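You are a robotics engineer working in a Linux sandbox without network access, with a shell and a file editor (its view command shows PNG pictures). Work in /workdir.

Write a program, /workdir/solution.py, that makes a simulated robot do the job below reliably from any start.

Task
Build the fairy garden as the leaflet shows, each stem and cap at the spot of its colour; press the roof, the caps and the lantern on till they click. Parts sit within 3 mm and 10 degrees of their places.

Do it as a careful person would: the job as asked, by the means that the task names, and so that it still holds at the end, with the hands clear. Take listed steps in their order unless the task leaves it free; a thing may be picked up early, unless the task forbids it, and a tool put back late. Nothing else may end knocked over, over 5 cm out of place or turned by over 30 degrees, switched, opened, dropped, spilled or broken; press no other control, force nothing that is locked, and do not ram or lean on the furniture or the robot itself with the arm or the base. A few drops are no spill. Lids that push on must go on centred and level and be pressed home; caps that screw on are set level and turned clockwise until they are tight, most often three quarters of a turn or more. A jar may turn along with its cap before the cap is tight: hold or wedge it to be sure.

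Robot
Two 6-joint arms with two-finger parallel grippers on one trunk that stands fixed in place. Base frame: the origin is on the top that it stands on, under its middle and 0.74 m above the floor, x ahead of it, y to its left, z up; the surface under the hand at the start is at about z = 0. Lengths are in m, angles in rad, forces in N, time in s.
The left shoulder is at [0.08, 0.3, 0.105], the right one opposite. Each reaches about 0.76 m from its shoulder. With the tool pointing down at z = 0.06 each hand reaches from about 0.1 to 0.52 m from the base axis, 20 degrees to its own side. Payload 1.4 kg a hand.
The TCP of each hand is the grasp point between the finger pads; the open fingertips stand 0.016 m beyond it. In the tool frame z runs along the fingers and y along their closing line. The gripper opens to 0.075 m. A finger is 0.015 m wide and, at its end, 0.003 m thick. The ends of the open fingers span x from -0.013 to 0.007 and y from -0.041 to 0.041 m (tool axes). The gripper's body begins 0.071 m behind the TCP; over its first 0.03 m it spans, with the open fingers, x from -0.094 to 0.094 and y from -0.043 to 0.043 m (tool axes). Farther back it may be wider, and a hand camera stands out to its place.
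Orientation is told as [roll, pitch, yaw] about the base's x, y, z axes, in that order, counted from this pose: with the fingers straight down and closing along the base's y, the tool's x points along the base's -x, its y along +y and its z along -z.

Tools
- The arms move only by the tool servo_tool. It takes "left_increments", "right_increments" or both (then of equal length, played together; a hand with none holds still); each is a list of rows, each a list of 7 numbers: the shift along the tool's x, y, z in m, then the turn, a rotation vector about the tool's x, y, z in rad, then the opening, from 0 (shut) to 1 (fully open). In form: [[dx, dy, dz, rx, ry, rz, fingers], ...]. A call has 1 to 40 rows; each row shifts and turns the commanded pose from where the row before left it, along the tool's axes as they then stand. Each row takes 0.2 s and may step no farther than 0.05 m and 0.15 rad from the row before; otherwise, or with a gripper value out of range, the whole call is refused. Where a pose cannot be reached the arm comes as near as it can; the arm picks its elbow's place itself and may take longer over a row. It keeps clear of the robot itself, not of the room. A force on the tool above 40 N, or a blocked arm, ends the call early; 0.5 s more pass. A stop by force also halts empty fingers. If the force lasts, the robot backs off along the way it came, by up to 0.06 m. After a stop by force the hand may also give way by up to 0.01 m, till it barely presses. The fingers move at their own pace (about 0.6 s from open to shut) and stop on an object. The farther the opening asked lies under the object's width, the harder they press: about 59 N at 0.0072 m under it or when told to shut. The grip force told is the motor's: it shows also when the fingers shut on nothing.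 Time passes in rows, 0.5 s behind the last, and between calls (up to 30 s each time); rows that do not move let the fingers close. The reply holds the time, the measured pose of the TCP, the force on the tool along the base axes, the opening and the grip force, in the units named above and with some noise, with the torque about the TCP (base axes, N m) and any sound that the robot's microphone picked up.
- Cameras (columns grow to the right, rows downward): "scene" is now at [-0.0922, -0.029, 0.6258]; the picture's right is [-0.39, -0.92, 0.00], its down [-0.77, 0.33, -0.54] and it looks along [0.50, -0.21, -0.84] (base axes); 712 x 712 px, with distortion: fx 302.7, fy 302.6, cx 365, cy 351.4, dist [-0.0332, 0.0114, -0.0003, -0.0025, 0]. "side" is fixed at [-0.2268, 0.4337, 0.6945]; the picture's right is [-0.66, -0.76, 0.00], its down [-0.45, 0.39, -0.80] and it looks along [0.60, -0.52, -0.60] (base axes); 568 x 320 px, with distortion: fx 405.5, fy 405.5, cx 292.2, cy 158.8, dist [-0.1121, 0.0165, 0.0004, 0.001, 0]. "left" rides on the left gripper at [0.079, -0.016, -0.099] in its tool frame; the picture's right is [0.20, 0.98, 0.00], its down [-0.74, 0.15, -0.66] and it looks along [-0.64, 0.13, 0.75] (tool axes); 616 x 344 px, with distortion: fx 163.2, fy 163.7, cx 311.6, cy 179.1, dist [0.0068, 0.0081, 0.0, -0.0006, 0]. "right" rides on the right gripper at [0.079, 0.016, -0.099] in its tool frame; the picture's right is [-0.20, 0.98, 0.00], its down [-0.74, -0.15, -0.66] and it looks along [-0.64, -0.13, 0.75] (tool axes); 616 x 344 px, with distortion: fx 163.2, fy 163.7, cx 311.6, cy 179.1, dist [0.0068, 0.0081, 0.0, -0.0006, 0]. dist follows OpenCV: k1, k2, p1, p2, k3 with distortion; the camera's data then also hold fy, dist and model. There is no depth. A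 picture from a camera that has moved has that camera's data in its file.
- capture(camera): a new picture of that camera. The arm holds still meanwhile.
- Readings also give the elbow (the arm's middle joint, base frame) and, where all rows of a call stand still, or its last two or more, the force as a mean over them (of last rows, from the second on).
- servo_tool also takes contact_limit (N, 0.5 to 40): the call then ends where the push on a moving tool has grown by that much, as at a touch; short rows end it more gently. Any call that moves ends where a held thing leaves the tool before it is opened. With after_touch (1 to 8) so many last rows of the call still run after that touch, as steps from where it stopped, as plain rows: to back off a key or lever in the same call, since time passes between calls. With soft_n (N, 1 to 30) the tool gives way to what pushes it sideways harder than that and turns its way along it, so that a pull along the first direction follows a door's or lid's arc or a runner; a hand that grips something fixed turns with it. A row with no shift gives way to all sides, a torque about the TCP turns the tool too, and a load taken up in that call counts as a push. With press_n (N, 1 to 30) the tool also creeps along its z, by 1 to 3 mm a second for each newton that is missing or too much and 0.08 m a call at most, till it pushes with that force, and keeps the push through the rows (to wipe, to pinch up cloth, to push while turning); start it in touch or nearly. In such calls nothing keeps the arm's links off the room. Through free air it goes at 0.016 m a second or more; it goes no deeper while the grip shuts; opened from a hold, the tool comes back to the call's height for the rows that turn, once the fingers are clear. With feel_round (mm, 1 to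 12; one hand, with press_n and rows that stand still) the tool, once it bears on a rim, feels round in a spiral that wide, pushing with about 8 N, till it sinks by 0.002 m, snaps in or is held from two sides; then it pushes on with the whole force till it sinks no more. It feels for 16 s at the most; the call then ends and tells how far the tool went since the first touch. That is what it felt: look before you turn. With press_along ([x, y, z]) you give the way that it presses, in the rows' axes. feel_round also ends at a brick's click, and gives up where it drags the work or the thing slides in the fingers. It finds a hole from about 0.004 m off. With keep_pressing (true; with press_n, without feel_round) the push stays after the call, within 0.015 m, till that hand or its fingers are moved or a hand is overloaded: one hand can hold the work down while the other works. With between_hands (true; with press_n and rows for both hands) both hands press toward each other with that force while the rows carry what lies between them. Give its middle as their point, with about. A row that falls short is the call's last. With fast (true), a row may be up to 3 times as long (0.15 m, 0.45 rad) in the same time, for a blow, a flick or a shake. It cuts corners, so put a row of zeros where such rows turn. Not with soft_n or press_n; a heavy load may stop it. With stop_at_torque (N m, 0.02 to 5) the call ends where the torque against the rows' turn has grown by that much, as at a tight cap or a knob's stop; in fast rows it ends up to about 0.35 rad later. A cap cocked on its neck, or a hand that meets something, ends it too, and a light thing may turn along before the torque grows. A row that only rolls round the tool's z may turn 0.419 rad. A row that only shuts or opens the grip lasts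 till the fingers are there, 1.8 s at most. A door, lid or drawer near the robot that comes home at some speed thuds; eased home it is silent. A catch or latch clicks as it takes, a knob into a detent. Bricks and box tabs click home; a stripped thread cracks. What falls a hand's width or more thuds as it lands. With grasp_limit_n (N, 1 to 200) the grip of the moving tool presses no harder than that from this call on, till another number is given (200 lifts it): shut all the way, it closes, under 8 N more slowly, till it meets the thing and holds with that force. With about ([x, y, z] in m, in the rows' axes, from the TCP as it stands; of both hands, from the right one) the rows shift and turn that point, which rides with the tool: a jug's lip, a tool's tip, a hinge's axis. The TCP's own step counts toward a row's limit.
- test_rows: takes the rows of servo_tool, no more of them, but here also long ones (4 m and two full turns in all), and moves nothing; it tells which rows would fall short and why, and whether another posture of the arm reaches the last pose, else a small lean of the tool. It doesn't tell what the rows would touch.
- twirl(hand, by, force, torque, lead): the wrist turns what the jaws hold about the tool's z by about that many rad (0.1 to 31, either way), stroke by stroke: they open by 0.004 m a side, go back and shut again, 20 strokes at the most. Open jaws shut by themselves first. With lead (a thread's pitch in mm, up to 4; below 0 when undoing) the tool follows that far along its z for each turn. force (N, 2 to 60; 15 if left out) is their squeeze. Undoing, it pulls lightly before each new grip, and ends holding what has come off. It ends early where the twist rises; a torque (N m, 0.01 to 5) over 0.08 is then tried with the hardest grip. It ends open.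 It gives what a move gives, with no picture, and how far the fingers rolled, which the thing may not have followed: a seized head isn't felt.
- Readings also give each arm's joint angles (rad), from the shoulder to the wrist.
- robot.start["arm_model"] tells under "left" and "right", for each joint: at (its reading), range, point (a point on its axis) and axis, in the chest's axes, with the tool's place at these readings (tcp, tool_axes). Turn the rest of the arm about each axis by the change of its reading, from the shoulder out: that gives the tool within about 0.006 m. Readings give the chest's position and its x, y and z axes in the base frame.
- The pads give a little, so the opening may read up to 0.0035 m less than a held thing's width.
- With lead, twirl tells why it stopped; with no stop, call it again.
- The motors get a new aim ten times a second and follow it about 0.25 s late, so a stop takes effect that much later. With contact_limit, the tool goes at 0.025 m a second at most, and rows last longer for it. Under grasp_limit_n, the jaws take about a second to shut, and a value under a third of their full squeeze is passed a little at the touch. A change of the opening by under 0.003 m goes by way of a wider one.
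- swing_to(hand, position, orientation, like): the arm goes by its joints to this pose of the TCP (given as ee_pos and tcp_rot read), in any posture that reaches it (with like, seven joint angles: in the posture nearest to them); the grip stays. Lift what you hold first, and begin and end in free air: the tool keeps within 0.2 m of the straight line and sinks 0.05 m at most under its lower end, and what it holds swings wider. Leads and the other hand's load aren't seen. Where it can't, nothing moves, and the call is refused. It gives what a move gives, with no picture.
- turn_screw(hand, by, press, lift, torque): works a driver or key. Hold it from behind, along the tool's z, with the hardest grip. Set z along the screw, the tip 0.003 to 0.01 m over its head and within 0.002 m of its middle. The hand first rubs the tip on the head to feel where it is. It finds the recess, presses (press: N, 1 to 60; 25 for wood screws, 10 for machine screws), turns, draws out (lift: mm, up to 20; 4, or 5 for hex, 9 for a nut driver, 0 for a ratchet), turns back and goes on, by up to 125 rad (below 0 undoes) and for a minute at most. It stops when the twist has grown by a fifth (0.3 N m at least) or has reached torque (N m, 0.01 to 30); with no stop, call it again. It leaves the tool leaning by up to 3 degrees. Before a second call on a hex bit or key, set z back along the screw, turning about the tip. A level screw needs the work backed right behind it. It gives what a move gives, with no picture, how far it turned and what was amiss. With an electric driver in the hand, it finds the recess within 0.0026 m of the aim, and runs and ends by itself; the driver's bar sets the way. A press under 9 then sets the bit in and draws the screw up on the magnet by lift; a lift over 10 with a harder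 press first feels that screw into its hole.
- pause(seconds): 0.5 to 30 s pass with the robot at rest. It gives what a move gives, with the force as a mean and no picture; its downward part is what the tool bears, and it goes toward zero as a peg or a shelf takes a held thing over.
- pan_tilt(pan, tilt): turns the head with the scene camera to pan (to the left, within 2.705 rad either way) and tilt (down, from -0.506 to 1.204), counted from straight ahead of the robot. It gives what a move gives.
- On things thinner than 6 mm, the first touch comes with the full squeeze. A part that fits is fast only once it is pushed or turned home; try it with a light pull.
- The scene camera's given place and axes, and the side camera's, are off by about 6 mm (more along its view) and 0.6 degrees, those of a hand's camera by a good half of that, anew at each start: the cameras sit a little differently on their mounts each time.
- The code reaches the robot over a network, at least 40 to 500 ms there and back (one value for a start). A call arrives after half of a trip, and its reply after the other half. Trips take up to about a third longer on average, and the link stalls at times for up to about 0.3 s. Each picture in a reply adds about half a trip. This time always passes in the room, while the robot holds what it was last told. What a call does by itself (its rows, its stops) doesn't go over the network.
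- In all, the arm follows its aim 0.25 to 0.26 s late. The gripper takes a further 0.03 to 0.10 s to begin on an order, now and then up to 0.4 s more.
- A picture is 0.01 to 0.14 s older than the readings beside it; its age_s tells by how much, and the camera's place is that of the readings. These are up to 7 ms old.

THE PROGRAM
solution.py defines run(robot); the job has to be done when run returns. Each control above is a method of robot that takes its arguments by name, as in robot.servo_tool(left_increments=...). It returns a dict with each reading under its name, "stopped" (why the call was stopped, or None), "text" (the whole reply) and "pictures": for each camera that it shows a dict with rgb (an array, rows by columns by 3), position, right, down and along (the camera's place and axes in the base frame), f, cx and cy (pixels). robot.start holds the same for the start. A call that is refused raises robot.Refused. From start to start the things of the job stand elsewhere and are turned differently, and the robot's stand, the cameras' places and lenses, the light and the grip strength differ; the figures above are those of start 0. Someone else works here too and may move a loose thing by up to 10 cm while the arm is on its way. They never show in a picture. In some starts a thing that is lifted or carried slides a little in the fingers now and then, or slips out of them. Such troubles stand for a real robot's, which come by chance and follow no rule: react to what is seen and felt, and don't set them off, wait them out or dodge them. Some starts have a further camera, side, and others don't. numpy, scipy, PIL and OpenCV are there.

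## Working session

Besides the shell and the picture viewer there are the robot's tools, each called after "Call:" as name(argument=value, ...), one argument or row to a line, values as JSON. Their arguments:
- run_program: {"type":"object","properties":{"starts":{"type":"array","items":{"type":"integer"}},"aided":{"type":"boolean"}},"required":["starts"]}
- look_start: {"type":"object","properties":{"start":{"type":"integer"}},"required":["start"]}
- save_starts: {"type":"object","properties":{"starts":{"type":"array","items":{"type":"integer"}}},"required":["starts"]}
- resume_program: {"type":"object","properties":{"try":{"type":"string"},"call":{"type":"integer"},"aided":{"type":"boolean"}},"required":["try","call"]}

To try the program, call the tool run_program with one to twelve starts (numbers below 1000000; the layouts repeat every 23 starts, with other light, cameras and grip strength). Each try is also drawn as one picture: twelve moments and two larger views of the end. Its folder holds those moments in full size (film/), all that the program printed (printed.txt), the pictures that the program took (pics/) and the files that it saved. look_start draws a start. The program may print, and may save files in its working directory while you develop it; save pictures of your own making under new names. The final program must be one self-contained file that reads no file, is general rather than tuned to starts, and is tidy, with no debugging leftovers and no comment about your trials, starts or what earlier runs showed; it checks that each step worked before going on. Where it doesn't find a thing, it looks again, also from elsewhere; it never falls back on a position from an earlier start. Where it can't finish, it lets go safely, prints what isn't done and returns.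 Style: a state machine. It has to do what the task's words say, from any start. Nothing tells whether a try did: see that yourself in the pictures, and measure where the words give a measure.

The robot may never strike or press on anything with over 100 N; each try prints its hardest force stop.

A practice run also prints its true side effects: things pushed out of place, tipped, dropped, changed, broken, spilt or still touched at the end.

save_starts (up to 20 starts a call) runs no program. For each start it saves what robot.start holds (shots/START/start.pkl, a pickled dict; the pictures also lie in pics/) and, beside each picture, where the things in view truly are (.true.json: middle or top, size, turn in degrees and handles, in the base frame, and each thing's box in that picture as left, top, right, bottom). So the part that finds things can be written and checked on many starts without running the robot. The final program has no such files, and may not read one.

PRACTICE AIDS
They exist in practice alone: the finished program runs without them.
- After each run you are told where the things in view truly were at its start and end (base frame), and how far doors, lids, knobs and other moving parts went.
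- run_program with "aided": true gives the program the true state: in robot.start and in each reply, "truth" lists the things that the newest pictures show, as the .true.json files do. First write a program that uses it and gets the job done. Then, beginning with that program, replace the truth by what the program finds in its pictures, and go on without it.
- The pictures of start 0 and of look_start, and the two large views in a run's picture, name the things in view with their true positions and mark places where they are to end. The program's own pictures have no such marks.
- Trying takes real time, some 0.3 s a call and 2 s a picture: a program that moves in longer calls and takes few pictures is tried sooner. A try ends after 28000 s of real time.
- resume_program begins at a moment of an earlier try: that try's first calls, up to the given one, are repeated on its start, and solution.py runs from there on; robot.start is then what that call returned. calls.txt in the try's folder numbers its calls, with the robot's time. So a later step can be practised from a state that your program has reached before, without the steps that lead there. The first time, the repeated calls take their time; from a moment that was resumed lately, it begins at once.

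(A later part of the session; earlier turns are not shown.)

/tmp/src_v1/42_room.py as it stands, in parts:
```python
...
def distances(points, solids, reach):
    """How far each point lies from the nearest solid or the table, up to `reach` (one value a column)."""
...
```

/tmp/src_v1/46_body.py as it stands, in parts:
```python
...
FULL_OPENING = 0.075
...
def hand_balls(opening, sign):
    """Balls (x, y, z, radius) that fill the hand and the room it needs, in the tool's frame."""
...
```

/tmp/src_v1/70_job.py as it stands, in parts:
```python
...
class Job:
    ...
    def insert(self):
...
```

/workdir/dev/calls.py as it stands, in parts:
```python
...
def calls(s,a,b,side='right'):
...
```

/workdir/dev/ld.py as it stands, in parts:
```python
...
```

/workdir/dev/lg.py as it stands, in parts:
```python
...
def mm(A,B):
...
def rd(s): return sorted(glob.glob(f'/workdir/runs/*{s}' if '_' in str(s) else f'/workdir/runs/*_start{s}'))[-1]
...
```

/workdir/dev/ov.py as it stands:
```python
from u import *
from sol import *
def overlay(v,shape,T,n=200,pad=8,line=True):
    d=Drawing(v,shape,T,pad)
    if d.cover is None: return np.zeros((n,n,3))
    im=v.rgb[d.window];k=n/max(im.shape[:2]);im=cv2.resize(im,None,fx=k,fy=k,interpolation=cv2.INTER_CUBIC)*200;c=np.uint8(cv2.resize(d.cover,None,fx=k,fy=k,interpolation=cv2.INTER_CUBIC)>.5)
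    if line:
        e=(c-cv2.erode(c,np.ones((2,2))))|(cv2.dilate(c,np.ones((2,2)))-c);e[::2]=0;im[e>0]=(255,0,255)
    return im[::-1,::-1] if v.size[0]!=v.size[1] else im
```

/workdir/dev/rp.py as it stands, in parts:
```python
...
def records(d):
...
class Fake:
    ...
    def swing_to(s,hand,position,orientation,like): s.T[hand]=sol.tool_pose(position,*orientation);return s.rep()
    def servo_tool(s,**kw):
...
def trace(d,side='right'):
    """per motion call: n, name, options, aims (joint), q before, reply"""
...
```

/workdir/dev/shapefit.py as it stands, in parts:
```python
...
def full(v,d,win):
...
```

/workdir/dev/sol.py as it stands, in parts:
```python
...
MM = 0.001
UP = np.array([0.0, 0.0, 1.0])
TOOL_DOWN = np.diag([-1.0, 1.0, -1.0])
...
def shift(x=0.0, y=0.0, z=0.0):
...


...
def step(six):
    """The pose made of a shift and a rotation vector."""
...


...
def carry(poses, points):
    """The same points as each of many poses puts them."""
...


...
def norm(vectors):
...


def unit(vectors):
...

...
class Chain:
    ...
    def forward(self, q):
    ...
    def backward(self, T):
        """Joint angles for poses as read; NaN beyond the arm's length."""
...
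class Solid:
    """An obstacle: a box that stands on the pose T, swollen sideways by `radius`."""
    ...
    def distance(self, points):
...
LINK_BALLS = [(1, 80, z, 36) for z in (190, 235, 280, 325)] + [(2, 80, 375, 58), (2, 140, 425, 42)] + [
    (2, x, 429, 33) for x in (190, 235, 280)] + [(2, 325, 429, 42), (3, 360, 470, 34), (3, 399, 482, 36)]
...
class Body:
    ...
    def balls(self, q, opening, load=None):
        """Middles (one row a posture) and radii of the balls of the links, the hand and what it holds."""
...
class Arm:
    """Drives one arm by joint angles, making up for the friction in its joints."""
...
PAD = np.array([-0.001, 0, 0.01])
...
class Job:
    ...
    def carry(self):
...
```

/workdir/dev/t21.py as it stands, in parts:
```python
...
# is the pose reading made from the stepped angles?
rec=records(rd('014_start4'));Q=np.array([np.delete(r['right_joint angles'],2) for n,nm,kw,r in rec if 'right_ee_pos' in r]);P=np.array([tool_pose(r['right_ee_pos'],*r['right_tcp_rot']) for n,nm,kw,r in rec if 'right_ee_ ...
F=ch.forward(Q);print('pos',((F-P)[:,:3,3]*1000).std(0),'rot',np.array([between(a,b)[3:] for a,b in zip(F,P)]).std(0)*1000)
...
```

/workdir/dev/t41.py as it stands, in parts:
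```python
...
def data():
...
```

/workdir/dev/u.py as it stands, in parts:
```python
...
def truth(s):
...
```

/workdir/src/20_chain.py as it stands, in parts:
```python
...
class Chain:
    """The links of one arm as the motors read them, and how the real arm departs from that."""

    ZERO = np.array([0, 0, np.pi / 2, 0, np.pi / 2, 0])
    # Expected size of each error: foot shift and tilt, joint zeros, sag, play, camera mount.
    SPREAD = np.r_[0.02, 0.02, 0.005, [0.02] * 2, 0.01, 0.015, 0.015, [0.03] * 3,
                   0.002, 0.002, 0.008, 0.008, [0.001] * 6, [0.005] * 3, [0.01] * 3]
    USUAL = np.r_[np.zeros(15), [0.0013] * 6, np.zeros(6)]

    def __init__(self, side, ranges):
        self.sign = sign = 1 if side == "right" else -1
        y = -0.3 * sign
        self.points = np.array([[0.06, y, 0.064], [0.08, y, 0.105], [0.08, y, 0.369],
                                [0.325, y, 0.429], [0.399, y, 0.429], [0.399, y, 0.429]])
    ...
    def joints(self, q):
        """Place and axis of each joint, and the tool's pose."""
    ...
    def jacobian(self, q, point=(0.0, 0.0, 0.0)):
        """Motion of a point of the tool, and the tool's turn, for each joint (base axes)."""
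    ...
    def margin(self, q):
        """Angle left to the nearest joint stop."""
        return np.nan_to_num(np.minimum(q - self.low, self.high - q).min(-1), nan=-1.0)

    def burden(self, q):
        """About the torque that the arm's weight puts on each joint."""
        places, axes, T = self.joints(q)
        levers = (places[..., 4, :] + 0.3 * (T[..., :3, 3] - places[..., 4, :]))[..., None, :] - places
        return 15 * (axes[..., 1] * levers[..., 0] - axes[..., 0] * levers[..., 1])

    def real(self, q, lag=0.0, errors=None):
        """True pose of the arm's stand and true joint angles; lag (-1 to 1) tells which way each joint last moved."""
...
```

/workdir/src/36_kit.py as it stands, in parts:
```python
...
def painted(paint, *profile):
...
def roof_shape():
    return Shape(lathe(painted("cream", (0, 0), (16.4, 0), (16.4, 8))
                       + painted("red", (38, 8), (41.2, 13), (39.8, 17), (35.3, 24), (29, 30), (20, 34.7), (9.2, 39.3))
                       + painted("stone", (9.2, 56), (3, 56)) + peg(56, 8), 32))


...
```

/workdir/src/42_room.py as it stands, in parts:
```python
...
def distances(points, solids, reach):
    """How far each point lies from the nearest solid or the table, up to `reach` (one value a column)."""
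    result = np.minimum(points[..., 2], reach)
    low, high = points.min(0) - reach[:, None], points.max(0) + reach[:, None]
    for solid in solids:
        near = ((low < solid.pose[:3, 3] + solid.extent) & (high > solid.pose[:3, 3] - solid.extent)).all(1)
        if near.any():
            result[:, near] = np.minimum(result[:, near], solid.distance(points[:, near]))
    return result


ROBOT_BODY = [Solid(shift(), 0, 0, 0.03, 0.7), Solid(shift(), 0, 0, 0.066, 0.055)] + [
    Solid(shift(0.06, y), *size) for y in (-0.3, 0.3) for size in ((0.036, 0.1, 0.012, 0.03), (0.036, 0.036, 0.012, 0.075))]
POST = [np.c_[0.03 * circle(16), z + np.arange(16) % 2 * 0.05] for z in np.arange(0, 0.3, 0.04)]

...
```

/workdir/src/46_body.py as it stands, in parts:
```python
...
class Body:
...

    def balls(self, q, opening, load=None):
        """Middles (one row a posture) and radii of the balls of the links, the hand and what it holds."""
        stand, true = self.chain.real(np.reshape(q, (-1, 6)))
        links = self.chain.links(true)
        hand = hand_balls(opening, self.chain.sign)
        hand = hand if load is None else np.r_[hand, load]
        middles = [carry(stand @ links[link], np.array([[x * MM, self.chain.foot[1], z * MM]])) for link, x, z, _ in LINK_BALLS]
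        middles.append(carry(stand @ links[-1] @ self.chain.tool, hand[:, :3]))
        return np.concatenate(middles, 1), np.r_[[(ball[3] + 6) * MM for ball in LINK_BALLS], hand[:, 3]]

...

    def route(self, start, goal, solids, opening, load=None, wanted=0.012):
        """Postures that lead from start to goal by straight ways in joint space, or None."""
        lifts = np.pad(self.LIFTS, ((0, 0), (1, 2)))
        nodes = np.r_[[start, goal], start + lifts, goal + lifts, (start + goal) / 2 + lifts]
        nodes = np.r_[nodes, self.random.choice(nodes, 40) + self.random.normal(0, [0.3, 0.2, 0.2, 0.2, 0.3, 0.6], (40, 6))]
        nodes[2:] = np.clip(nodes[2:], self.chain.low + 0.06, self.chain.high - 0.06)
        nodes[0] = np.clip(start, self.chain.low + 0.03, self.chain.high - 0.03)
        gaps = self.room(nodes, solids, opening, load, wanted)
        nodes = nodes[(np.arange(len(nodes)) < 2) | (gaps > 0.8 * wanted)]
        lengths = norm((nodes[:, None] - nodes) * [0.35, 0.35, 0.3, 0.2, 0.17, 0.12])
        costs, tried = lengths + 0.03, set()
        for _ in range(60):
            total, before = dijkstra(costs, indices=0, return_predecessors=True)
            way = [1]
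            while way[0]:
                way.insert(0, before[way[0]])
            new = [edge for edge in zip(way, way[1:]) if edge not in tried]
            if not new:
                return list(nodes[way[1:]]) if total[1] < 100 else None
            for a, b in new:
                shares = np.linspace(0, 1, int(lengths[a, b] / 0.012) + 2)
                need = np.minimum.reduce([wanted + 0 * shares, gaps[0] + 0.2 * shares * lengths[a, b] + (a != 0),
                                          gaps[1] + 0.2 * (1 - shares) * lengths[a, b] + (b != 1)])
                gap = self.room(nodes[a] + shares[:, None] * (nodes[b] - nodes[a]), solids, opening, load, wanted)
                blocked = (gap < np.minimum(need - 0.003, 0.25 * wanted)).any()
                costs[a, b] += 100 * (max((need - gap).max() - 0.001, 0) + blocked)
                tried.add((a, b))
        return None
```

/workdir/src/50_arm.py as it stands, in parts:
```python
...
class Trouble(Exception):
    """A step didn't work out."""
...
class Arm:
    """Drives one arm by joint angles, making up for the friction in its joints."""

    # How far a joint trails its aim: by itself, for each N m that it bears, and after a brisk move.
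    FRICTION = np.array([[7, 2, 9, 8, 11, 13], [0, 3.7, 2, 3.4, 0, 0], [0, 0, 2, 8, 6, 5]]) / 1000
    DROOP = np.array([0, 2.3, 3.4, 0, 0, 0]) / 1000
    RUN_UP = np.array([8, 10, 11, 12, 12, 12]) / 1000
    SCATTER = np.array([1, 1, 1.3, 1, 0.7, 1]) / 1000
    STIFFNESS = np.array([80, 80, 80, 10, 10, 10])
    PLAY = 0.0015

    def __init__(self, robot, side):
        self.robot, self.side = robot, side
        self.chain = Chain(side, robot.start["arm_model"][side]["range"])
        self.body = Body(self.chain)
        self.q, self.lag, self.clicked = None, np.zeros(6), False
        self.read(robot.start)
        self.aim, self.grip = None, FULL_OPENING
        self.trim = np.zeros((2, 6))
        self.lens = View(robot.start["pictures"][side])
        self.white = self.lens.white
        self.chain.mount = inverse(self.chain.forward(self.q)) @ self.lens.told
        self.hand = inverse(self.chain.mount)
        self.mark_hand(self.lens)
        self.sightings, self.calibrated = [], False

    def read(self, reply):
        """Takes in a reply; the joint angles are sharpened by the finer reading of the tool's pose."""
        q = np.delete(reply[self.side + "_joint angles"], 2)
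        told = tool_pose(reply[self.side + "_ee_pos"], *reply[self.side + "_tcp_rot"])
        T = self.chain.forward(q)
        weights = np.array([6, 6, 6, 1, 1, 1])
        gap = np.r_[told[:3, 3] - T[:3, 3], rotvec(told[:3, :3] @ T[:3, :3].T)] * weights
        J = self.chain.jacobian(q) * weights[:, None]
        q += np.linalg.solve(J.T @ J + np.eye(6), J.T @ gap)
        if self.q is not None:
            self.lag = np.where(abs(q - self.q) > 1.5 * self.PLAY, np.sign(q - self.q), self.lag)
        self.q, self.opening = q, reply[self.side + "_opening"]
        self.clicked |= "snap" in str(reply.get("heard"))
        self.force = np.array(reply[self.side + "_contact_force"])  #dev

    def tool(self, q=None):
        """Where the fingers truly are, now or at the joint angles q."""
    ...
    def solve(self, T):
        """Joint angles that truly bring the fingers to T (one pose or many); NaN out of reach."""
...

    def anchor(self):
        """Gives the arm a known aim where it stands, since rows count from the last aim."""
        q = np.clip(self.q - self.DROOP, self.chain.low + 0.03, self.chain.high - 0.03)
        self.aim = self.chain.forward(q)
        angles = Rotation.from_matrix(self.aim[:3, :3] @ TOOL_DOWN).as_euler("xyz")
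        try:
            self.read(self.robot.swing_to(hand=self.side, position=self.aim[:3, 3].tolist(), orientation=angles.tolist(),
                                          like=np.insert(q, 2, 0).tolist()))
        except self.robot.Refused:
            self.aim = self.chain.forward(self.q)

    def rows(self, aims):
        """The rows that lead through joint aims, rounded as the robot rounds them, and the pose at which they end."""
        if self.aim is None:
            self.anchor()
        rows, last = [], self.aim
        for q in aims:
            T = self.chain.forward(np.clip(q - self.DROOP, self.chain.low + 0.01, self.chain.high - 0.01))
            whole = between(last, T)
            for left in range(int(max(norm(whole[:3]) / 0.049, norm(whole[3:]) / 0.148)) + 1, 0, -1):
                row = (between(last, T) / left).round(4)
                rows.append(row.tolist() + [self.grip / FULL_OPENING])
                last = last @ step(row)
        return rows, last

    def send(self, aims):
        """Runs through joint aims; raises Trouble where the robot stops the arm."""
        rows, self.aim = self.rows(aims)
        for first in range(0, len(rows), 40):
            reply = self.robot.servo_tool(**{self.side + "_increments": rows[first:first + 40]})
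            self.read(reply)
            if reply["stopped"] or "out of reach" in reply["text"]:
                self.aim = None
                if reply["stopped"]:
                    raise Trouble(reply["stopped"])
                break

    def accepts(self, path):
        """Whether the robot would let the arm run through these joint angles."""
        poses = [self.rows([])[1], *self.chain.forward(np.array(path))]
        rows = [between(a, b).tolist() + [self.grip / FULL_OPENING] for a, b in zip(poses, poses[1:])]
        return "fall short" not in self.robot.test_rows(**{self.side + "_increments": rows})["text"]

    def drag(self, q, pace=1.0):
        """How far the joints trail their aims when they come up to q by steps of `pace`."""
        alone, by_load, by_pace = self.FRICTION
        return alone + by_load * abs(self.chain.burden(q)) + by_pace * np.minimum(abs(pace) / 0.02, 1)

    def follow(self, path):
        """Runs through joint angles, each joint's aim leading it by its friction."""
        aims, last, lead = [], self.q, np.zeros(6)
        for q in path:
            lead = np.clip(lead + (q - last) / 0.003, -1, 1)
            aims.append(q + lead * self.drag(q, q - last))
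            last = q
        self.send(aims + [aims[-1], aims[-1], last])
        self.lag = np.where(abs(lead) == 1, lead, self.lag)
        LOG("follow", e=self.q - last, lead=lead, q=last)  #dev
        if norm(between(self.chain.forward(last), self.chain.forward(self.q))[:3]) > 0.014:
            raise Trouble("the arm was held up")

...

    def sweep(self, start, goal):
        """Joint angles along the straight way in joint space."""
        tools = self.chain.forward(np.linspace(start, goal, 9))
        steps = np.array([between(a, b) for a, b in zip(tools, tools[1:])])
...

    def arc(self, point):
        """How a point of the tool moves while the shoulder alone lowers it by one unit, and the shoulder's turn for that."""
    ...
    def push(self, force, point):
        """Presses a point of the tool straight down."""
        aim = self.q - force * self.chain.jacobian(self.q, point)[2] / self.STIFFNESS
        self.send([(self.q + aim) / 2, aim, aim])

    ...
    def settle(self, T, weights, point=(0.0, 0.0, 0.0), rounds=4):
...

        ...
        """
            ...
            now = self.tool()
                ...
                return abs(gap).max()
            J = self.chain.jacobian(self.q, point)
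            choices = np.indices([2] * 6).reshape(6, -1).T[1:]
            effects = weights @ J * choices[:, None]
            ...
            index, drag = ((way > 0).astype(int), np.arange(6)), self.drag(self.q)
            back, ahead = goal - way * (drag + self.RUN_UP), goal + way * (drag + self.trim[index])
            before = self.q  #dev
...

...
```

```bash
cd /workdir/dev && cat > t42.py <<'E'
from t41 import *
from scipy.optimize import minimize
Q,G,Y,K,kinds=data()
arm=Arm(Fake(0),'right');B=arm.body;arm.chain.errors*=0
T=arm.chain.forward(Q);keep=(T[:,1,3]<-.12)
# only the last few rows of each descent
last=np.array([i+3>=len(K) or K[i+3]!=K[i] for i in range(len(K))]);keep&=last
Q,G,Y=Q[keep],G[keep],Y[keep];n=len(LINK_BALLS);print(len(Y),Y.sum())
for mode in ('open','asked','shut'):
    m=np.zeros((len(Q),)+B.balls(Q[:1],.075)[0].shape[1:])
    for g in (.3,1.): m[G==g],r=B.balls(Q[G==g],{'open':.075,'asked':g*.075,'shut':0}[mode])
    m,r=m[:,n:],r[n:];grp=np.zeros(len(r),int);grp[-26:]=1;grp[-4:]=2
    L=B.balls(Q,.075)[0];up=unit(L[:,1:2]-L[:,:1])
    def gap(p,parts=False):
        rr=r+np.r_[0,p[0],p[1]][grp]
        a=(Solid(shift(.06+p[2],-.3),0,0,p[3],p[4]).distance(m)-rr).min(1)
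        b=(Solid(shift(.06,-.3),p[5],p[6],.012,p[7]).distance(m)-rr).min(1)
        al=np.clip(((m-L[:,:1])*up).sum(2,keepdims=True),-.085,.13)
        c=(norm(m-L[:,:1]-al*up)-p[8]-rr).min(1)
        d=(norm(m-L[:,:1]+.085*up)-p[9]-rr).min(1)
        return np.array([a,b,c,d]) if parts else np.min([a,b,c,d],0)
    def loss(p):
        z=gap(p/1000)/.002*np.where(Y,1,-1);return -np.log(.01+.98/(1+np.exp(np.clip(z,-30,30)))).sum()
    p=minimize(loss,[0,-5,0,60,100,40,100,35,25,55],method='Powell',options=dict(xtol=.05,ftol=1e-3,maxfev=900)).x
    g=gap(p/1000);print(mode,p.round(1),loss(p),'bad',np.percentile(g[Y],[50,90,97,100]).round(4),'free',np.percentile(g[~Y],[0,1,3]).round(4),np.bincount(gap(p/1000,True).argmin(0)[Y]))
E
export OMP_NUM_THREADS=1 OPENBLAS_NUM_THREADS=1; time python3 t42.py
```

```text
4082 972
open [  2.7 -16.1  -8.7  39.4  70.7  21.5  95.7  56.   33.8  47.7] 893.5419993636425 bad [-0.0041  0.0038  0.0085  0.0469] free [-0.009  -0.0023 -0.0006] [  0 227 117 628]
asked [  9.1 -17.1  -9.6  61.6  70.6  21.   96.6  56.1  34.9  48.6] 1443.6145990102732 bad [-0.0035  0.0098  0.0181  0.0468] free [-0.0162 -0.0067 -0.0018] [  2 204 118 648]
shut [  21.4  -23.2  -11.6   71.2   68.1 -137.4  100.    35.    44.8   43.3] 2190.0651963954333 bad [-0.0016  0.0145  0.0259  0.0618] free [-0.0247 -0.0138 -0.0072] [ 52   0 920]
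real	1m40.568s
user	1m32.974s
sys	0m4.210s
```

```bash
cd /workdir/dev && cat > t43.py <<'E'
from t41 import *
from lg import rd
arm=Arm(Fake(0),'right');B=arm.body;arm.chain.errors*=0;n=len(LINK_BALLS)
def gaps(q,op):
    L,r=B.balls(q,op);m,r=L[:,n:],r[n:];grp=np.zeros(len(r),int);grp[-26:]=1;grp[-4:]=2;up=unit(L[:,1:2]-L[:,:1])
    rr=r+np.r_[0,.0027,-.016][grp]
    b=(Solid(shift(.06,-.3),.0215,.096,.012,.056).distance(m)-rr)
    al=np.clip(((m-L[:,:1])*up).sum(2,keepdims=True),-.085,.13)
    c=(norm(m-L[:,:1]-al*up)-.034-rr);d=(norm(m-L[:,:1]+.085*up)-.048-rr)
    return [(round(x.min(),3),int(grp[x.min(0).argmin()])) for x in (b,c,d)]
for s,c in ((116,617),(123,574),(125,310),(125,600),(126,561)):
    out,ch=trace(rd(s));o=[o for o in out if o['n']==c][0]
    print(s,'q0',o['q0'].round(2),'T',ch.forward(o['q0'])[:3,3].round(3),gaps(o['q0'],.03))
    for a in o['aims'][:3]: print('   ',a.round(2),ch.forward(a)[:3,3].round(3),gaps(a,.03),gaps(a,.075))
E
export OMP_NUM_THREADS=1 OPENBLAS_NUM_THREADS=1; time python3 t43.py | sed 's/np.float64//g'
```

```text
116 q0 [-0.18 -0.77  2.62  0.67  1.98  0.53] T [ 0.241 -0.38   0.069] [((0.063), 2), ((0.042), 2), ((0.028), 2)]
    [-0.19 -0.75  2.66  0.78  1.94  0.53] [ 0.21  -0.368  0.042] [((0.034), 2), ((0.023), 2), ((0.009), 2)] [((0.034), 2), ((0.023), 2), ((0.009), 2)]
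    [-0.19 -0.74  2.68  0.84  1.92  0.53] [ 0.193 -0.361  0.032] [((0.021), 2), ((0.017), 2), ((0.003), 2)] [((0.021), 2), ((0.017), 2), ((0.003), 2)]
    [-0.19 -0.73  2.71  0.88  1.9   0.53] [ 0.175 -0.354  0.021] [((0.014), 2), ((0.013), 2), ((-0.001), 2)] [((0.014), 2), ((0.013), 2), ((-0.001), 2)]
123 q0 [-0.14 -0.62  2.59  0.48  1.75  0.27] T [ 0.291 -0.352  0.069] [((0.078), 2), ((0.055), 2), ((0.041), 2)]
    [-0.15 -0.6   2.63  0.59  1.74  0.27] [ 0.255 -0.345  0.039] [((0.045), 2), ((0.029), 2), ((0.015), 2)] [((0.045), 2), ((0.029), 2), ((0.015), 2)]
    [-0.15 -0.59  2.65  0.66  1.73  0.27] [ 0.234 -0.341  0.027] [((0.03), 2), ((0.016), 2), ((0.002), 2)] [((0.03), 2), ((0.016), 2), ((0.002), 2)]
    [-0.15 -0.57  2.67  0.71  1.72  0.26] [ 0.213 -0.336  0.015] [((0.019), 2), ((0.005), 2), ((-0.009), 2)] [((0.019), 2), ((0.005), 2), ((-0.009), 2)]
125 q0 [ 0.65 -0.64  2.6   0.55  1.66  0.13] T [ 0.239 -0.173  0.06 ] [((0.03), 2), ((0.032), 2), ((0.018), 2)]
    [ 0.65 -0.64  2.61  0.57  1.65  0.13] [ 0.232 -0.179  0.054] [((0.027), 2), ((0.026), 2), ((0.012), 2)] [((0.027), 2), ((0.026), 2), ((0.012), 2)]
    [ 0.65 -0.63  2.62  0.6   1.65  0.13] [ 0.224 -0.184  0.046] [((0.023), 2), ((0.019), 2), ((0.005), 2)] [((0.023), 2), ((0.019), 2), ((0.005), 2)]
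    [ 0.65 -0.63  2.62  0.6   1.65  0.13] [ 0.224 -0.184  0.046] [((0.023), 2), ((0.019), 2), ((0.005), 2)] [((0.023), 2), ((0.019), 2), ((0.005), 2)]
125 q0 [-0.36 -0.53  2.5   0.7   1.66  0.15] T [ 0.251 -0.38   0.06 ] [((0.065), 2), ((0.026), 2), ((0.012), 2)]
    [-0.36 -0.52  2.51  0.73  1.65  0.15] [ 0.242 -0.376  0.053] [((0.06), 2), ((0.019), 2), ((0.005), 2)] [((0.06), 2), ((0.019), 2), ((0.005), 2)]
    [-0.36 -0.51  2.52  0.75  1.65  0.15] [ 0.232 -0.372  0.046] [((0.055), 2), ((0.011), 2), ((-0.003), 2)] [((0.055), 2), ((0.011), 2), ((-0.003), 2)]
    [-0.36 -0.51  2.52  0.75  1.65  0.15] [ 0.232 -0.372  0.046] [((0.055), 2), ((0.011), 2), ((-0.003), 2)] [((0.055), 2), ((0.011), 2), ((-0.003), 2)]
126 q0 [-0.7  -0.38  2.36  0.68  1.55 -0.11] T [ 0.246 -0.458  0.075] [((0.077), 2), ((0.056), 2), ((0.042), 2)]
    [-0.7  -0.36  2.39  0.75  1.55 -0.11] [ 0.225 -0.44   0.055] [((0.065), 2), ((0.035), 2), ((0.021), 2)] [((0.065), 2), ((0.035), 2), ((0.021), 2)]
    [-0.7  -0.33  2.43  0.82  1.55 -0.11] [ 0.202 -0.421  0.039] [((0.059), 2), ((0.014), 2), ((0.0), 2)] [((0.059), 2), ((0.014), 2), ((0.0), 2)]
    [-0.7  -0.33  2.43  0.82  1.55 -0.11] [ 0.202 -0.421  0.039] [((0.059), 2), ((0.014), 2), ((0.0), 2)] [((0.059), 2), ((0.014), 2), ((0.0), 2)]
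real	0m2.727s
user	0m2.476s
sys	0m0.167s
```

```bash
cd /workdir/dev && cat >> t43.py <<'E'
print()
for s,c in ((121,474),(121,479),(123,507),(123,512),(123,522)):
    R=records(rd(s));out,ch=trace(rd(s));o=[o for o in out if o['n']<c][-1]
    T=ch.forward(o['aims'][-1])
    for row in R[c][2]['right_increments'][:3]: T=T@step(np.array(row[:6]))
    sh=float(re.search(r'short by ([\d.]+)',R[c][3]['text']).group(1));op=o['r']['right_opening']
    a=ch.backward(shift(z=sh)@T);print(s,T[:3,3].round(3),sh,op,gaps(a,op),gaps(a,.075))
E
export OMP_NUM_THREADS=1 OPENBLAS_NUM_THREADS=1; python3 t43.py | sed 's/np.float64//g' | tail -5; ls ../shots | wc -l; cat u.py | head -40; cat t14.py
```

```text
121 [ 0.162 -0.36   0.023] 0.006 0.0747 [((0.042), 0), ((0.018), 1), ((0.004), 1)] [((0.042), 0), ((0.018), 1), ((0.004), 1)]
121 [ 0.162 -0.36   0.023] 0.007 0.0657 [((0.043), 0), ((0.018), 1), ((0.004), 1)] [((0.042), 0), ((0.018), 1), ((0.004), 1)]
123 [0.142 0.234 0.033] 0.012 0.0498 [((0.291), 2), ((0.269), 1), ((0.334), 2)] [((0.291), 2), ((0.269), 1), ((0.334), 2)]
123 [0.143 0.239 0.034] 0.01 0.0498 [((0.296), 2), ((0.27), 1), ((0.339), 2)] [((0.296), 2), ((0.27), 1), ((0.339), 2)]
123 [0.145 0.241 0.034] 0.006 0.0498 [((0.298), 2), ((0.271), 1), ((0.342), 2)] [((0.298), 2), ((0.271), 1), ((0.342), 2)]
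23
import pickle,cv2,numpy as np,json,glob
from scipy.spatial.transform import Rotation as Rot
np.set_printoptions(precision=4,suppress=True,linewidth=170)
def start(s): return pickle.load(open(f'/workdir/shots/{s}/start.pkl','rb'))
def truth(s):
    seen={}
    for f in glob.glob(f'/workdir/shots/{s}/pics/*.true.json'):
        for t in json.load(open(f))['things']: seen[(t['name'],tuple(t['centre']))]=t
    return list(seen.values())
def K(p): return np.array([[p['f'],0,p['cx']],[0,p['fy'],p['cy']],[0,0,1]])
def RR(p): return np.array([p['right'],p['down'],p['along']]).T
def ray(p,uv):
    x=cv2.undistortPoints(np.array([[uv]],float),K(p),np.array(p['dist']))[0,0]
    d=RR(p)@np.r_[x,1]; return d/np.linalg.norm(d)
def tri(obs):
    A=np.zeros((3,3));b=np.zeros(3)
    for p,uv in obs:
        d=ray(p,uv);M=np.eye(3)-np.outer(d,d);A+=M;b+=M@p['position']
    return np.linalg.solve(A,b)
def onz(p,uv,z):
    d=ray(p,uv); return p['position']+d*(z-p['position'][2])/d[2]
def grid(ims,n):
    ims=list(ims)
    h=max(i.shape[0] for i in ims);w=max(i.shape[1] for i in ims)
    ims=[cv2.copyMakeBorder(np.ascontiguousarray(i),0,h-i.shape[0],0,w-i.shape[1],0) for i in ims]
    while len(ims)%n: ims.append(ims[0]*0)
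    return np.vstack([np.hstack(ims[i:i+n]) for i in range(0,len(ims),n)])
def save(im,name='a'): cv2.imwrite(f'/workdir/dev/{name}.png',np.clip(im,0,255).astype('u1')[...,::-1])
def last(n=1): return sorted(glob.glob('/workdir/runs/*'),key=lambda s:int(s.split('/')[-1].split('_')[0]))[-n]
# smoke test: replay the survey, then go on with a fake robot
from ld import *
import traceback,sys
s=int(sys.argv[1]) if sys.argv[1:] else 92
views,scene,B,fx,tr,ch=load(s)
R=Fake(0);R.test_rows=lambda **k:dict(text='')
J=Job(R);Tb=J.table;Tb.board=B;Tb.take_as_crowded();Tb.find_fixtures(scene);t=time.time();Tb.find_parts(views+[scene]);J.surveyed=True;J.arm.calibrated=True;J.arms[1].calibrated=True
print('found',sum(p.pose is not None for p in Tb.parts),round(time.time()-t,1),len(Tb.clutter))
Arm.FRICTION=Arm.FRICTION*0;Arm.DROOP=Arm.DROOP*0
J.tuck(J.arms[1],[-1.0]);J.tuck(J.arm)
Tb.review=lambda *a:None;Tb.match_turn=lambda p,v,T:T
Tb.sight=lambda v,r=0:Tb.board
sol.fit_shape=lambda views,shape,T,*a,**k:(T,.6)
sg=Arm.set_grip
def f(s,o): R.r[s.side+'_opening']=o or J.grip.width;sg(s,o)
Arm.set_grip=f
def push(s,*a): s.clicked=True
Arm.push=push
st=J.choose;t=time.time()
while st:
    if st==J.grasp: print(J.part.name,J.arm.side,round(J.grip.score,1),J.spot is not None,round(R.t),round(time.time()-t,1))
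    try: st=st()
    except Trouble as e: print(e,J.part.name,st.__name__);J.part.failures.append(J.grip);st=J.recover
```

```bash
cd /workdir && cp -r src /tmp/src016
ls /tmp/*.pkl | head -40; cat dev/lg.py dev/mkds.py; python3 - <<'E'
import sys;sys.path.insert(0,'dev')
from u import *
for s in range(23):
    t=truth(s);print(s,len(t),[x['name'] for x in t if 'cap' in x['name'] or 'lantern' in x['name']])
print(t[0],t[5]);print(set(x['name'] for s in range(23) for x in truth(s)))
E
```

```text
/tmp/ds_016_start115.pkl
/tmp/ds_016_start116.pkl
/tmp/ds_016_start117.pkl
/tmp/ds_016_start119.pkl
/tmp/ds_016_start120.pkl
/tmp/ds_016_start121.pkl
/tmp/ds_016_start122.pkl
/tmp/ds_016_start123.pkl
/tmp/ds_016_start124.pkl
/tmp/ds_016_start125.pkl
/tmp/ds_016_start126.pkl
/tmp/s100.pkl
/tmp/s101.pkl
/tmp/s105.pkl
/tmp/s108.pkl
/tmp/s109.pkl
/tmp/s92.pkl
/tmp/s94.pkl
/tmp/s95.pkl
/tmp/s98.pkl
/tmp/s99.pkl
from ld import *
import sys,re
def log(d):
    f=open(d+'/log.pkl','rb');out=[]
    while 1:
        try: out.append(pickle.load(f))
        except Exception: return out
def mm(A,B):
    v=between(A,B);return '(%.1f %.1f %.1f|%.1f %.1f %.1f)'%(*v[:3]*1000,*np.degrees(v[3:]))
def rd(s): return sorted(glob.glob(f'/workdir/runs/*{s}' if '_' in str(s) else f'/workdir/runs/*_start{s}'))[-1]
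def show(d,only=None):
    out='';name=None
    for e in log(d):
        t=e['tag']
        if t=='state': name=e['name'];st=e['state']
        if only and not any(o in str(name) for o in only): continue
        if t=='grip':
            H=e['hold'];out+=f"\n{e['call']} {e['name']} {e['side'][0]} s{e['score']:.0f} p{np.arcsin(H[2,0]):.2f} t{np.degrees(np.arctan2(-H[0,1],H[1,1])):.0f} r{e['rooms'][0]*1e3:.0f}/{e['rooms'][1]*1e3:.0f}"+(' STOP' if e['spot'] is not None else '')
        if t=='review' and (e['quality']<.55 or norm(e['T'][:3,3]-e['old'][:3,3])>.005): out+=f" [rev {e['name']} q{e['quality']:.2f} {norm(e['T'][:3,3]-e['old'][:3,3])*1000:.0f}mm]"
        if t=='grasp' and only: out+=f" G o{e['opening']*1000:.1f}"+mm(e['old'],e['tool'])
        if t=='measure' and only: out+=f" M{e['call']} q{e['quality']:.2f}"+mm(e['old']@e['pinch'],e['T']@e['pinch'])
        if t=='probe': out+=f" {e['sunk']*1000:.1f}"+('<%.1f,%.1f>'%tuple(e['landing'][:2]*1000) if only else '')
        if t=='press': out+=f" F{e['asked']}/{e['at'][2]*1000:.1f}"+('C' if e['clicked'] else '')
        if t=='seated' and (only or norm(e['at'])>.003): out+=" S(%.1f %.1f %.1f)"%tuple(e['at']*1000)
        if t=='verify' and (only or e['quality']<.6 or norm(between(e['old'],e['T'])[:3])>.002): out+=f" V q{e['quality']:.2f}"+mm(e['old'],e['T'])
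        if t=='trouble': out+=f" !{e['call']} {st} {e['text'][:20]}"
    print(d[-12:],out if only else out.replace('\n',' | '))
def replay(d,hook,stop=None,own=True):
    """runs the try's own program on its recording; hook(tag,data,locals,call)"""
    import types
    m=types.ModuleType('m');src=open(d+'/solution.py' if own else '/workdir/dev/sol.py').read().split('# dev tail')[0];exec(compile(src,'m','exec'),m.__dict__)
    R=Replay(d,stop,strict=True);m.print=lambda *a:None
    m.LOG=lambda tag,**k:hook(tag,k,sys._getframe(1).f_locals,R.n-1)
    try: m.run(R)
    except End: pass
from ov import overlay
def label(im,t):
    im=np.ascontiguousarray(np.clip(im,0,255).astype('u1'));cv2.putText(im,str(t),(2,12),0,.42,(255,255,0));return im
if __name__=='__main__':
    for s in sys.argv[1].split(','): show(rd(s),sys.argv[2:])
# dataset: for each sight_board view of a try: view (pose in the board's frame), seated parts, held part
from lg import *
def make(d):
    out=[];S={}
    def hook(tag,k,loc,n):
        if tag=='state': S['st']=k['state']
        if tag=='sight' and k['board'] is not None and S['st'] in('verify','carry','press'):
            J=loc['self'];v=loc['view'];w=View.__new__(View);w.__dict__.update({a:b for a,b in v.__dict__.items() if a not in('depth','free')})
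            w.pose=inverse(k['board'])@v.pose;w.rgb=np.uint8(np.round(v.rgb*v.white*255));w.bare=v.bare.astype('f2')
            out.append(dict(n=n,st=S['st'],name=J.part.name,view=w,seats=[(p.name,p.seat) for p in J.table.parts if p.seat is not None]+([(J.part.name,J.part.goal@J.grip.roll)] if S['st']!='carry' else []),
               held=None if J.held is None else inverse(k['board'])@J.part.pose,pinch=J.grip.pinch))
    replay(d,hook);pickle.dump(out,open('/tmp/ds_%s.pkl'%d.split('/')[-1],'wb'))
def views(batch='016'):
    K={p.name:p for p in kit()}
    for f in sorted(glob.glob(f'/tmp/ds_{batch}_*.pkl')):
        for e in pickle.load(open(f,'rb')): e['s']=f[-7:-4];yield e
def ready(e,name):
    K=ready.K;v=View.__new__(View);v.__dict__.update(e['view'].__dict__);v.rgb=v.rgb.astype('f4')/255/v.white;v.bare=v.bare.astype('f4')
    v.hide([apply(T,K[n].cloud) for n,T in e['seats']+([(e['name'],e['held'])] if e['st']=='carry' else []) if n!=name]);return v
ready.K={p.name:p for p in kit()}
if __name__=='__main__':
    for s in sys.argv[1:]: make(rd(s))
0 16 []
1 16 []
2 16 []
3 16 []
4 16 []
5 16 []
6 16 []
7 16 []
8 16 []
9 16 []
10 16 []
11 16 []
12 16 []
13 16 []
14 16 ['toadstool cap']
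15 16 []
16 16 []
17 16 []
18 16 []
19 16 []
20 16 []
21 16 []
22 16 []
{'name': 'garden base', 'centre': [0.271, -0.294, 0.015], 'size': [0.28, 0.18, 0.03], 'yaw': -96.0, 'tilt': 0, 'foot_top_z': [0.0, 0.03]} {'name': 'cottage door', 'centre': [0.226, 0.008, 0.025], 'size': [0.024, 0.005, 0.039], 'yaw': -80.0, 'tilt': 0, 'foot_top_z': [0.005, 0.044]}
{'garden base', 'tall stem', 'lower storey', 'medium stem', 'cottage door', 'chimney pot', 'little bridge', 'upper storey', 'toadstool cap', 'lamp post', 'picket fence', 'tree stump', 'electric tea light', 'cottage roof', 'short stem'}
```

```bash
cd /workdir && cat > /tmp/ed.py <<'E'
import re
def sub(f,a,b,n=1):
    p='/workdir/src/'+f;s=open(p).read()
    assert s.count(a)>=1,(f,a)
    assert n==0 or s.count(a)==n,(f,a,s.count(a))
    open(p,'w').write(s.replace(a,b))
def between(f,a,b,new):
    p='/workdir/src/'+f;s=open(p).read();i=s.index(a);j=s.index(b,i+1) if b else len(s)
    open(p,'w').write(s[:i]+new+s[j:])
E
cat > /tmp/e1.py <<'E'
import sys;sys.path.insert(0,'/tmp')
from ed import *
sub('20_chain.py','''        """Angle left to the nearest joint stop."""
        return np.nan_to_num(np.minimum(q - self.low, self.high - q).min(-1), nan=-1.0)

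    def burden(self, q):
        """About the torque that the arm's weight puts on each joint."""
        places, axes, T = self.joints(q)
        levers = (places[..., 4, :] + 0.3 * (T[..., :3, 3] - places[..., 4, :]))[..., None, :] - places
        return 15 * (axes[..., 1] * levers[..., 0] - axes[..., 0] * levers[..., 1])
''','''        """Angle left to the nearest joint stop, or to the arm's full stretch."""
        stretch = 0.5 * (0.98 - np.cos(q[..., 2] - np.arctan2(0.06, 0.245)))
        return np.nan_to_num(np.minimum(np.minimum(q - self.low, self.high - q).min(-1), stretch), nan=-1.0)

    def torques(self, q, force, share=1.0, point=(0.0, 0.0, 0.0)):
        """The joints' torques from a downward force, at this share of the way from the wrist to a point of the tool."""
        places, axes, T = self.joints(q)
        wrist = places[..., 4:5, :]
        levers = wrist + share * (carry(T, np.array([point])) - wrist) - places
        return force * (axes[..., 1] * levers[..., 0] - axes[..., 0] * levers[..., 1])

    def burden(self, q):
        """About the torque that the arm's weight puts on each joint."""
        return self.torques(q, 15, 0.3)

    def pressing(self, q, force, point=(0.0, 0.0, 0.0)):
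        """The aims with which the soft joints press a point of the tool straight down."""
        return q + self.torques(q, force, point=point) / self.STIFFNESS
''')
sub('20_chain.py','''    ZERO = np.array([0, 0, np.pi / 2, 0, np.pi / 2, 0])
''','''    ZERO = np.array([0, 0, np.pi / 2, 0, np.pi / 2, 0])
    STIFFNESS = np.array([80, 80, 80, 10, 10, 10])
''')
sub('36_kit.py','''painted("cream", (0, 0), (16.4, 0), (16.4, 8))
                       + painted("red", (38, 8), (41.2, 13), (39.8, 17), (35.3, 24), (29, 30), (20, 34.7), (9.2, 39.3))''',
'''painted("cream", (0, 0), (16.4, 0), (16.4, 8.2))
                       + painted("red", (42.2, 8.2), (42, 12), (40.1, 18), (36.1, 24), (30.3, 30), (20, 36.3), (9.2, 39.5))''')
sub('42_room.py','''ROBOT_BODY = [Solid(shift(), 0, 0, 0.03, 0.7), Solid(shift(), 0, 0, 0.066, 0.055)] + [
    Solid(shift(0.06, y), *size) for y in (-0.3, 0.3) for size in ((0.036, 0.1, 0.012, 0.03), (0.036, 0.036, 0.012, 0.075))]
''','''ROBOT_BODY = [Solid(shift(), 0, 0, 0.025, 0.7), Solid(shift(), 0, 0, 0.055, 0.05)] + [
    Solid(shift(0.06, y), 0.036, 0.1, 0, 0.02) for y in (-0.3, 0.3)]
KEPT_CLEAR = [Solid(shift(), 0, 0, 0.038, 0.7), Solid(shift(), 0, 0, 0.06, 0.06)] + [
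    Solid(shift(0.06, y), 0.024, 0.098, 0.014, 0.059) for y in (-0.3, 0.3)]
''')
between('46_body.py','    def balls(self','    def route','''    def balls(self, q, opening, load=None, as_read=False):
        """Middles (one row a posture) and radii of the balls of the links, the hand and what it holds."""
        q = np.reshape(q, (-1, 6))
        stand, true = (np.eye(4), q) if as_read else self.chain.real(q)
        links = self.chain.links(true)
        hand = hand_balls(opening, self.chain.sign)
        hand = hand if load is None else np.r_[hand, load]
        middles = [carry(stand @ links[link], np.array([[x * MM, self.chain.foot[1], z * MM]])) for link, x, z, _ in LINK_BALLS]
        middles.append(carry(stand @ links[-1] @ self.chain.tool, hand[:, :3]))
        return np.concatenate(middles, 1), np.r_[[(ball[3] + 6) * MM for ball in LINK_BALLS], hand[:, 3]]

    def own_room(self, q, opening):
        """The gap that is left in each posture before the robot stops the hand to keep it off itself."""
        middles, radii = self.balls(np.nan_to_num(q), opening, as_read=True)
        radii[-4:] -= 0.011
        hand, upper = middles[:, len(LINK_BALLS):], unit(middles[:, 1:2] - middles[:, :1])
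        offsets = hand - middles[:, :1] + 0.085 * upper
        along = np.clip((offsets * upper).sum(2, keepdims=True), 0, 0.215)
        other = Solid(shift(*self.chain.foot * [1, -1, 1]), 0, 0, 0.066, 0.16)
        gaps = np.minimum.reduce([norm(offsets) - 0.052, norm(offsets - along * upper) - 0.038,
                                  distances(hand, KEPT_CLEAR + [other], radii[len(LINK_BALLS):] + 0.03)])
        return (gaps - radii[len(LINK_BALLS):]).min(1).reshape(np.shape(q)[:-1])

    def room(self, q, solids, opening, load=None, enough=0.03):
        """The least gap round the arm in each posture; -1 where the joints can't get there."""
        shape, q = np.shape(q)[:-1], np.reshape(q, (-1, 6))
        gaps = np.full(len(q), -1.0)
        valid = np.flatnonzero(self.chain.margin(q) > 0.025)
        for first in range(0, len(valid), 60):
            some = valid[first:first + 60]
            middles, radii = self.balls(q[some], opening, load)
            middles += UP * 0.004
            gap = np.minimum(distances(middles, solids, radii + enough), middles[..., 2]) - radii
            gaps[some] = np.minimum(gap.min(1), self.own_room(q[some], opening))
        return gaps.reshape(shape)

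''')
sub('42_room.py','''nearest solid or the table, up to''','''nearest solid, up to''')
sub('42_room.py','''result = np.minimum(points[..., 2], reach)''','''result = np.tile(reach, (len(points), 1))''')

# arm
sub('50_arm.py','''    STIFFNESS = np.array([80, 80, 80, 10, 10, 10])
''','')
sub('50_arm.py','RUN_UP = np.array([8, 10,','RUN_UP = np.array([10, 10,')
sub('50_arm.py','self.aim, self.grip = None, FULL_OPENING','self.aim, self.rows_sent, self.grip = None, 0, FULL_OPENING')
sub('50_arm.py','''        self.aim = self.chain.forward(q)
''','''        self.aim, self.rows_sent = self.chain.forward(q), 0
''')
between('50_arm.py','    def rows(self','    def drag','''    def send(self, aims):
        """Runs through joint aims; raises Trouble where the robot stops the arm."""
        if self.aim is None:
            self.anchor()
        rows = []
        for q in aims:
            T = self.chain.forward(np.clip(q - self.DROOP, self.chain.low + 0.01, self.chain.high - 0.01))
            whole = between(self.aim, T)
            for left in range(int(max(norm(whole[:3]) / 0.049, norm(whole[3:]) / 0.148)) + 1, 0, -1):
                row = (between(self.aim, T) / left).round(4)
                rows.append(row.tolist() + [self.grip / FULL_OPENING])
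                self.aim = self.aim @ step(row)
        self.rows_sent += len(rows)
        for first in range(0, len(rows), 40):
            reply = self.robot.servo_tool(**{self.side + "_increments": rows[first:first + 40]})
            self.read(reply)
            if reply["stopped"] or "out of reach" in reply["text"]:
                self.aim = None
                if reply["stopped"]:
                    raise Trouble(reply["stopped"])
                break

''')
sub('50_arm.py','''    def sweep(self''','''    def rise(self, height, pace):
        """Joint angles that lift the tool: straight up where the arm can, else by the shoulder alone."""
        path, count = [self.q], int(height / pace) + 1
        for _ in range(count):
            q = self.solve(shift(z=height / count) @ self.tool(path[-1]))
            free = self.chain.margin(q) > 0.02 and self.body.own_room(q, self.opening) > 0
            path.append(q if free else path[-1] - height / count * self.arc(PAD)[1])
        return path[1:]

    def sweep(self''')
sub('50_arm.py','aim = self.q - force * self.chain.jacobian(self.q, point)[2] / self.STIFFNESS','aim = self.chain.pressing(self.q, force, point)')
sub('50_arm.py','''            J = self.chain.jacobian(self.q, point)
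''','''            if self.rows_sent > 40:
                self.aim = None
            J = self.chain.jacobian(self.q, point)
''')
sub('50_arm.py','back, ahead = goal - way * (drag + self.RUN_UP), goal','back, ahead = goal - way * (drag + self.RUN_UP + abs(self.trim[index])), goal')
E
python3 /tmp/e1.py; grep -n "PAD\b" src/*.py | head -3; cd dev; cat calls.py; export OMP_NUM_THREADS=1 OPENBLAS_NUM_THREADS=1; python3 - <<'E'
from lg import *
# what does an anchor do: motion and time
for s in (115,117,121,122):
    R=records(rd(s));last=None
    for n,nm,kw,r in R:
        if nm=='swing_to' and last is not None:
            h=kw['hand'];print(s,n,h,(np.delete(np.subtract(r[h+'_joint angles'],last[h+'_joint angles']),2)*1000).round() if 'clock' in r else r['text'][:100],round(r.get('clock',0)-last['clock'],1))
        if 'right_joint angles' in r: last=r
E
```

```text
src/50_arm.py:133:            path.append(q if free else path[-1] - height / count * self.arc(PAD)[1])
src/55_grip.py:8:PAD = np.array([-0.001, 0, 0.01])
src/55_grip.py:14:    T = flat(0, 0, np.radians(turn)) @ tool_pose(0, 0, pitch) @ shift(*-PAD)
from t33 import *
def calls(s,a,b,side='right'):
    d=rd(s);T,ch=trace(d,side);L=log(d)
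    for c in T:
        if a<=c['n']<=b:
            st=[e for e in L if e['tag']=='state' and e['call']<c['n']][-1]['state'];tg=[e for e in L if e['call']==c['n'] and e['tag'] in('nudge','follow')]
            print(c['n'],st,len(c['aims']),tg and tg[0]['tag'][0],tg and (tg[0]['e']*1000).round().astype(int),'q',c['q'].round(2),np.round(c['r'][side+'_ee_pos'],3),c['r'][side+'_contact_force'],c['r'][side+'_opening'],re.sub(r'(right|left) joints allow[^/]*','',extra(c['r']))[:60])
if __name__=='__main__': calls(sys.argv[1],int(sys.argv[2]),int(sys.argv[3]),*sys.argv[4:])
115 1 left [0. 0. 0. 0. 0. 0.] 2.1
115 3 right [1. 0. 0. 0. 0. 0.] 1.0
117 1 left [2. 2. 0. 0. 0. 0.] 2.0
117 3 right [0. 0. 0. 0. 0. 0.] 0.9
121 1 left [ 2. -2.  0.  0.  0.  0.] 1.9
121 3 right [0. 0. 0. 2. 0. 2.] 0.9
122 1 left [0. 0. 0. 0. 0. 0.] 1.9
122 3 right [0. 0. 0. 0. 0. 0.] 0.9
```

```bash
cd /workdir && cat > /tmp/e2.py <<'E'
import sys;sys.path.insert(0,'/tmp')
from ed import *
between('50_arm.py','    def anchor(self','    def send','''    def anchor(self):
        """Gives the arm a known aim where it stands: rows count from the last aim, and their errors add up."""
        q = np.clip(self.q - self.DROOP, self.chain.low + 0.03, self.chain.high - 0.03)
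        aim = self.chain.forward(q)
        angles = Rotation.from_matrix(aim[:3, :3] @ TOOL_DOWN).as_euler("xyz")
        try:
            self.read(self.robot.swing_to(hand=self.side, position=aim[:3, 3].tolist(), orientation=angles.tolist(),
                                          like=np.insert(q, 2, 0).tolist()))
            self.aim, self.rows_left = aim, 40
        except self.robot.Refused:
            self.rows_left = 1

''')
sub('50_arm.py','self.aim, self.rows_sent, self.grip = None, 0, FULL_OPENING','self.aim, self.rows_left, self.grip = self.chain.forward(self.q), 0, FULL_OPENING')
sub('50_arm.py','''        if self.aim is None:
            self.anchor()
''','')
sub('50_arm.py','self.rows_sent += len(rows)','self.rows_left -= len(rows)')
sub('50_arm.py','''                self.aim = None
                if reply''','''                self.aim, self.rows_left = self.chain.forward(self.q), 0
                if reply''')
sub('50_arm.py','''                    raise Trouble(reply["stopped"])
                break
''','''                    raise Trouble(reply["stopped"])
                self.anchor()
                break
''')
sub('50_arm.py','''            if self.rows_sent > 40:
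                self.aim = None
''','''            if self.rows_left <= 0:
                self.anchor()
''')
sub('50_arm.py','''        aims, last, lead = [], self.q, np.zeros(6)
''','''        if self.rows_left <= 0:
            self.anchor()
        aims, last, lead = [], self.q, np.zeros(6)
''')
E
python3 /tmp/e2.py; cd dev;  export OMP_NUM_THREADS=1 OPENBLAS_NUM_THREADS=1; python3 lg.py 118 upper tea; python3 - <<'E'
from calls import *
R=records(rd(118))
for n,nm,kw,r in R:
    if r.get('stopped'): print(n,r['text'][-400:]);calls(118,n-3,n+4)
print([r for n,nm,kw,r in R if nm=='capture'][5].keys())
print(set(str(r.get('heard')) for s in range(115,127) for n,nm,kw,r in records(rd(s))))
E
```

```text
016_start118 
62 tea light r s-5 p-0.15 t150 r9/9 G o0.0(0.0 0.1 0.5|0.2 0.5 -0.1) !69 grasp not gripped
71 tea light r s-6 p-0.15 t-150 r9/9 [rev tea light q-3.06 8mm]
80 tea light r s-6 p-0.15 t-150 r9/9 G o32.0(-0.1 0.3 -0.5|-0.2 -0.0 0.0) M88 q0.94(2.1 0.1 0.0|0.0 0.0 -0.0) M91 q1.06(-0.9 0.2 0.0|0.0 0.0 -0.0) M95 q1.01(-0.1 0.0 -0.0|-0.0 -0.0 -0.0) 6.2<-0.3,-0.2> M99 q0.92(0.2 0.0 0.0|-0.0 -0.0 -0.0) S(-0.2 -0.0 0.2) V q0.98(0.2 0.0 0.0|-0.1 0.1 0.0)
127 upper storey r s-7 p-0.45 t135 r9/9 G o47.7(-0.5 0.6 -0.9|-0.0 -0.0 0.0) M136 q1.06(-0.1 0.4 -0.0|0.1 0.1 -1.4) !137 grasp stopped in row 13 (r !163 seek not found !187 seek not found !211 seek not found
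137 joint angles: [0.993, 0.808, 0.0, 0.723, 1.154, 1.637, 0.199]
right_elbow: [0.175, -0.1229, 0.287]
right joints allow a turn about the tool's z of: [1.92, -2.269]
chest position: [0.0, 0.0001, 0.105]
chest axes: [[1.0, 0.0, 0.0], [0.0, 1.0, 0.0], [0.0, 0.0, 1.0]]
head pan, tilt: [-0.169, 0.951]
stopped in row 13 (right hand): the held thing left the tool; the commanded pose is now the measured one
134 grasp 6 n [ 1 -1 -1  0 -1  0] q [1.   0.77 1.11 0.81 1.64 0.2 ] [0.345 0.135 0.041] [-0.9, -0.5, 0.4] 0.0701 
135 grasp 5 [] [] q [1.   0.77 1.11 0.81 1.64 0.2 ] [0.345 0.135 0.041] [-1.9, -2.7, 0.3] 0.0477 
137 grasp 13 [] [] q [0.99 0.81 0.72 1.15 1.64 0.2 ] [0.346 0.135 0.123] [-0.2, -0.9, 0.2] 0.0 / stopped in row 13 (right hand): the held thing left the to
139 recover 5 [] [] q [1.   0.81 0.72 1.15 1.64 0.2 ] [0.346 0.136 0.123] [-0.2, -0.1, -0.5] 0.0701 
140 recover 5 f [ 0 -6  4 -6  0  1] q [1.   0.85 0.58 1.25 1.64 0.2 ] [0.346 0.136 0.14 ] [2.7, 2.6, 3.0] 0.0701 
141 seek 17 f [ 1 12 -5  3 -2 -1] q [ 0.97  0.73  0.88  1.43  1.35 -1.52] [0.331 0.08  0.11 ] [-0.9, -0.2, -2.1] 0.0749 
dict_keys(['stopped', 'text', 'taken', 'truth', 'pictures'])
{'snap', 'None'}
```

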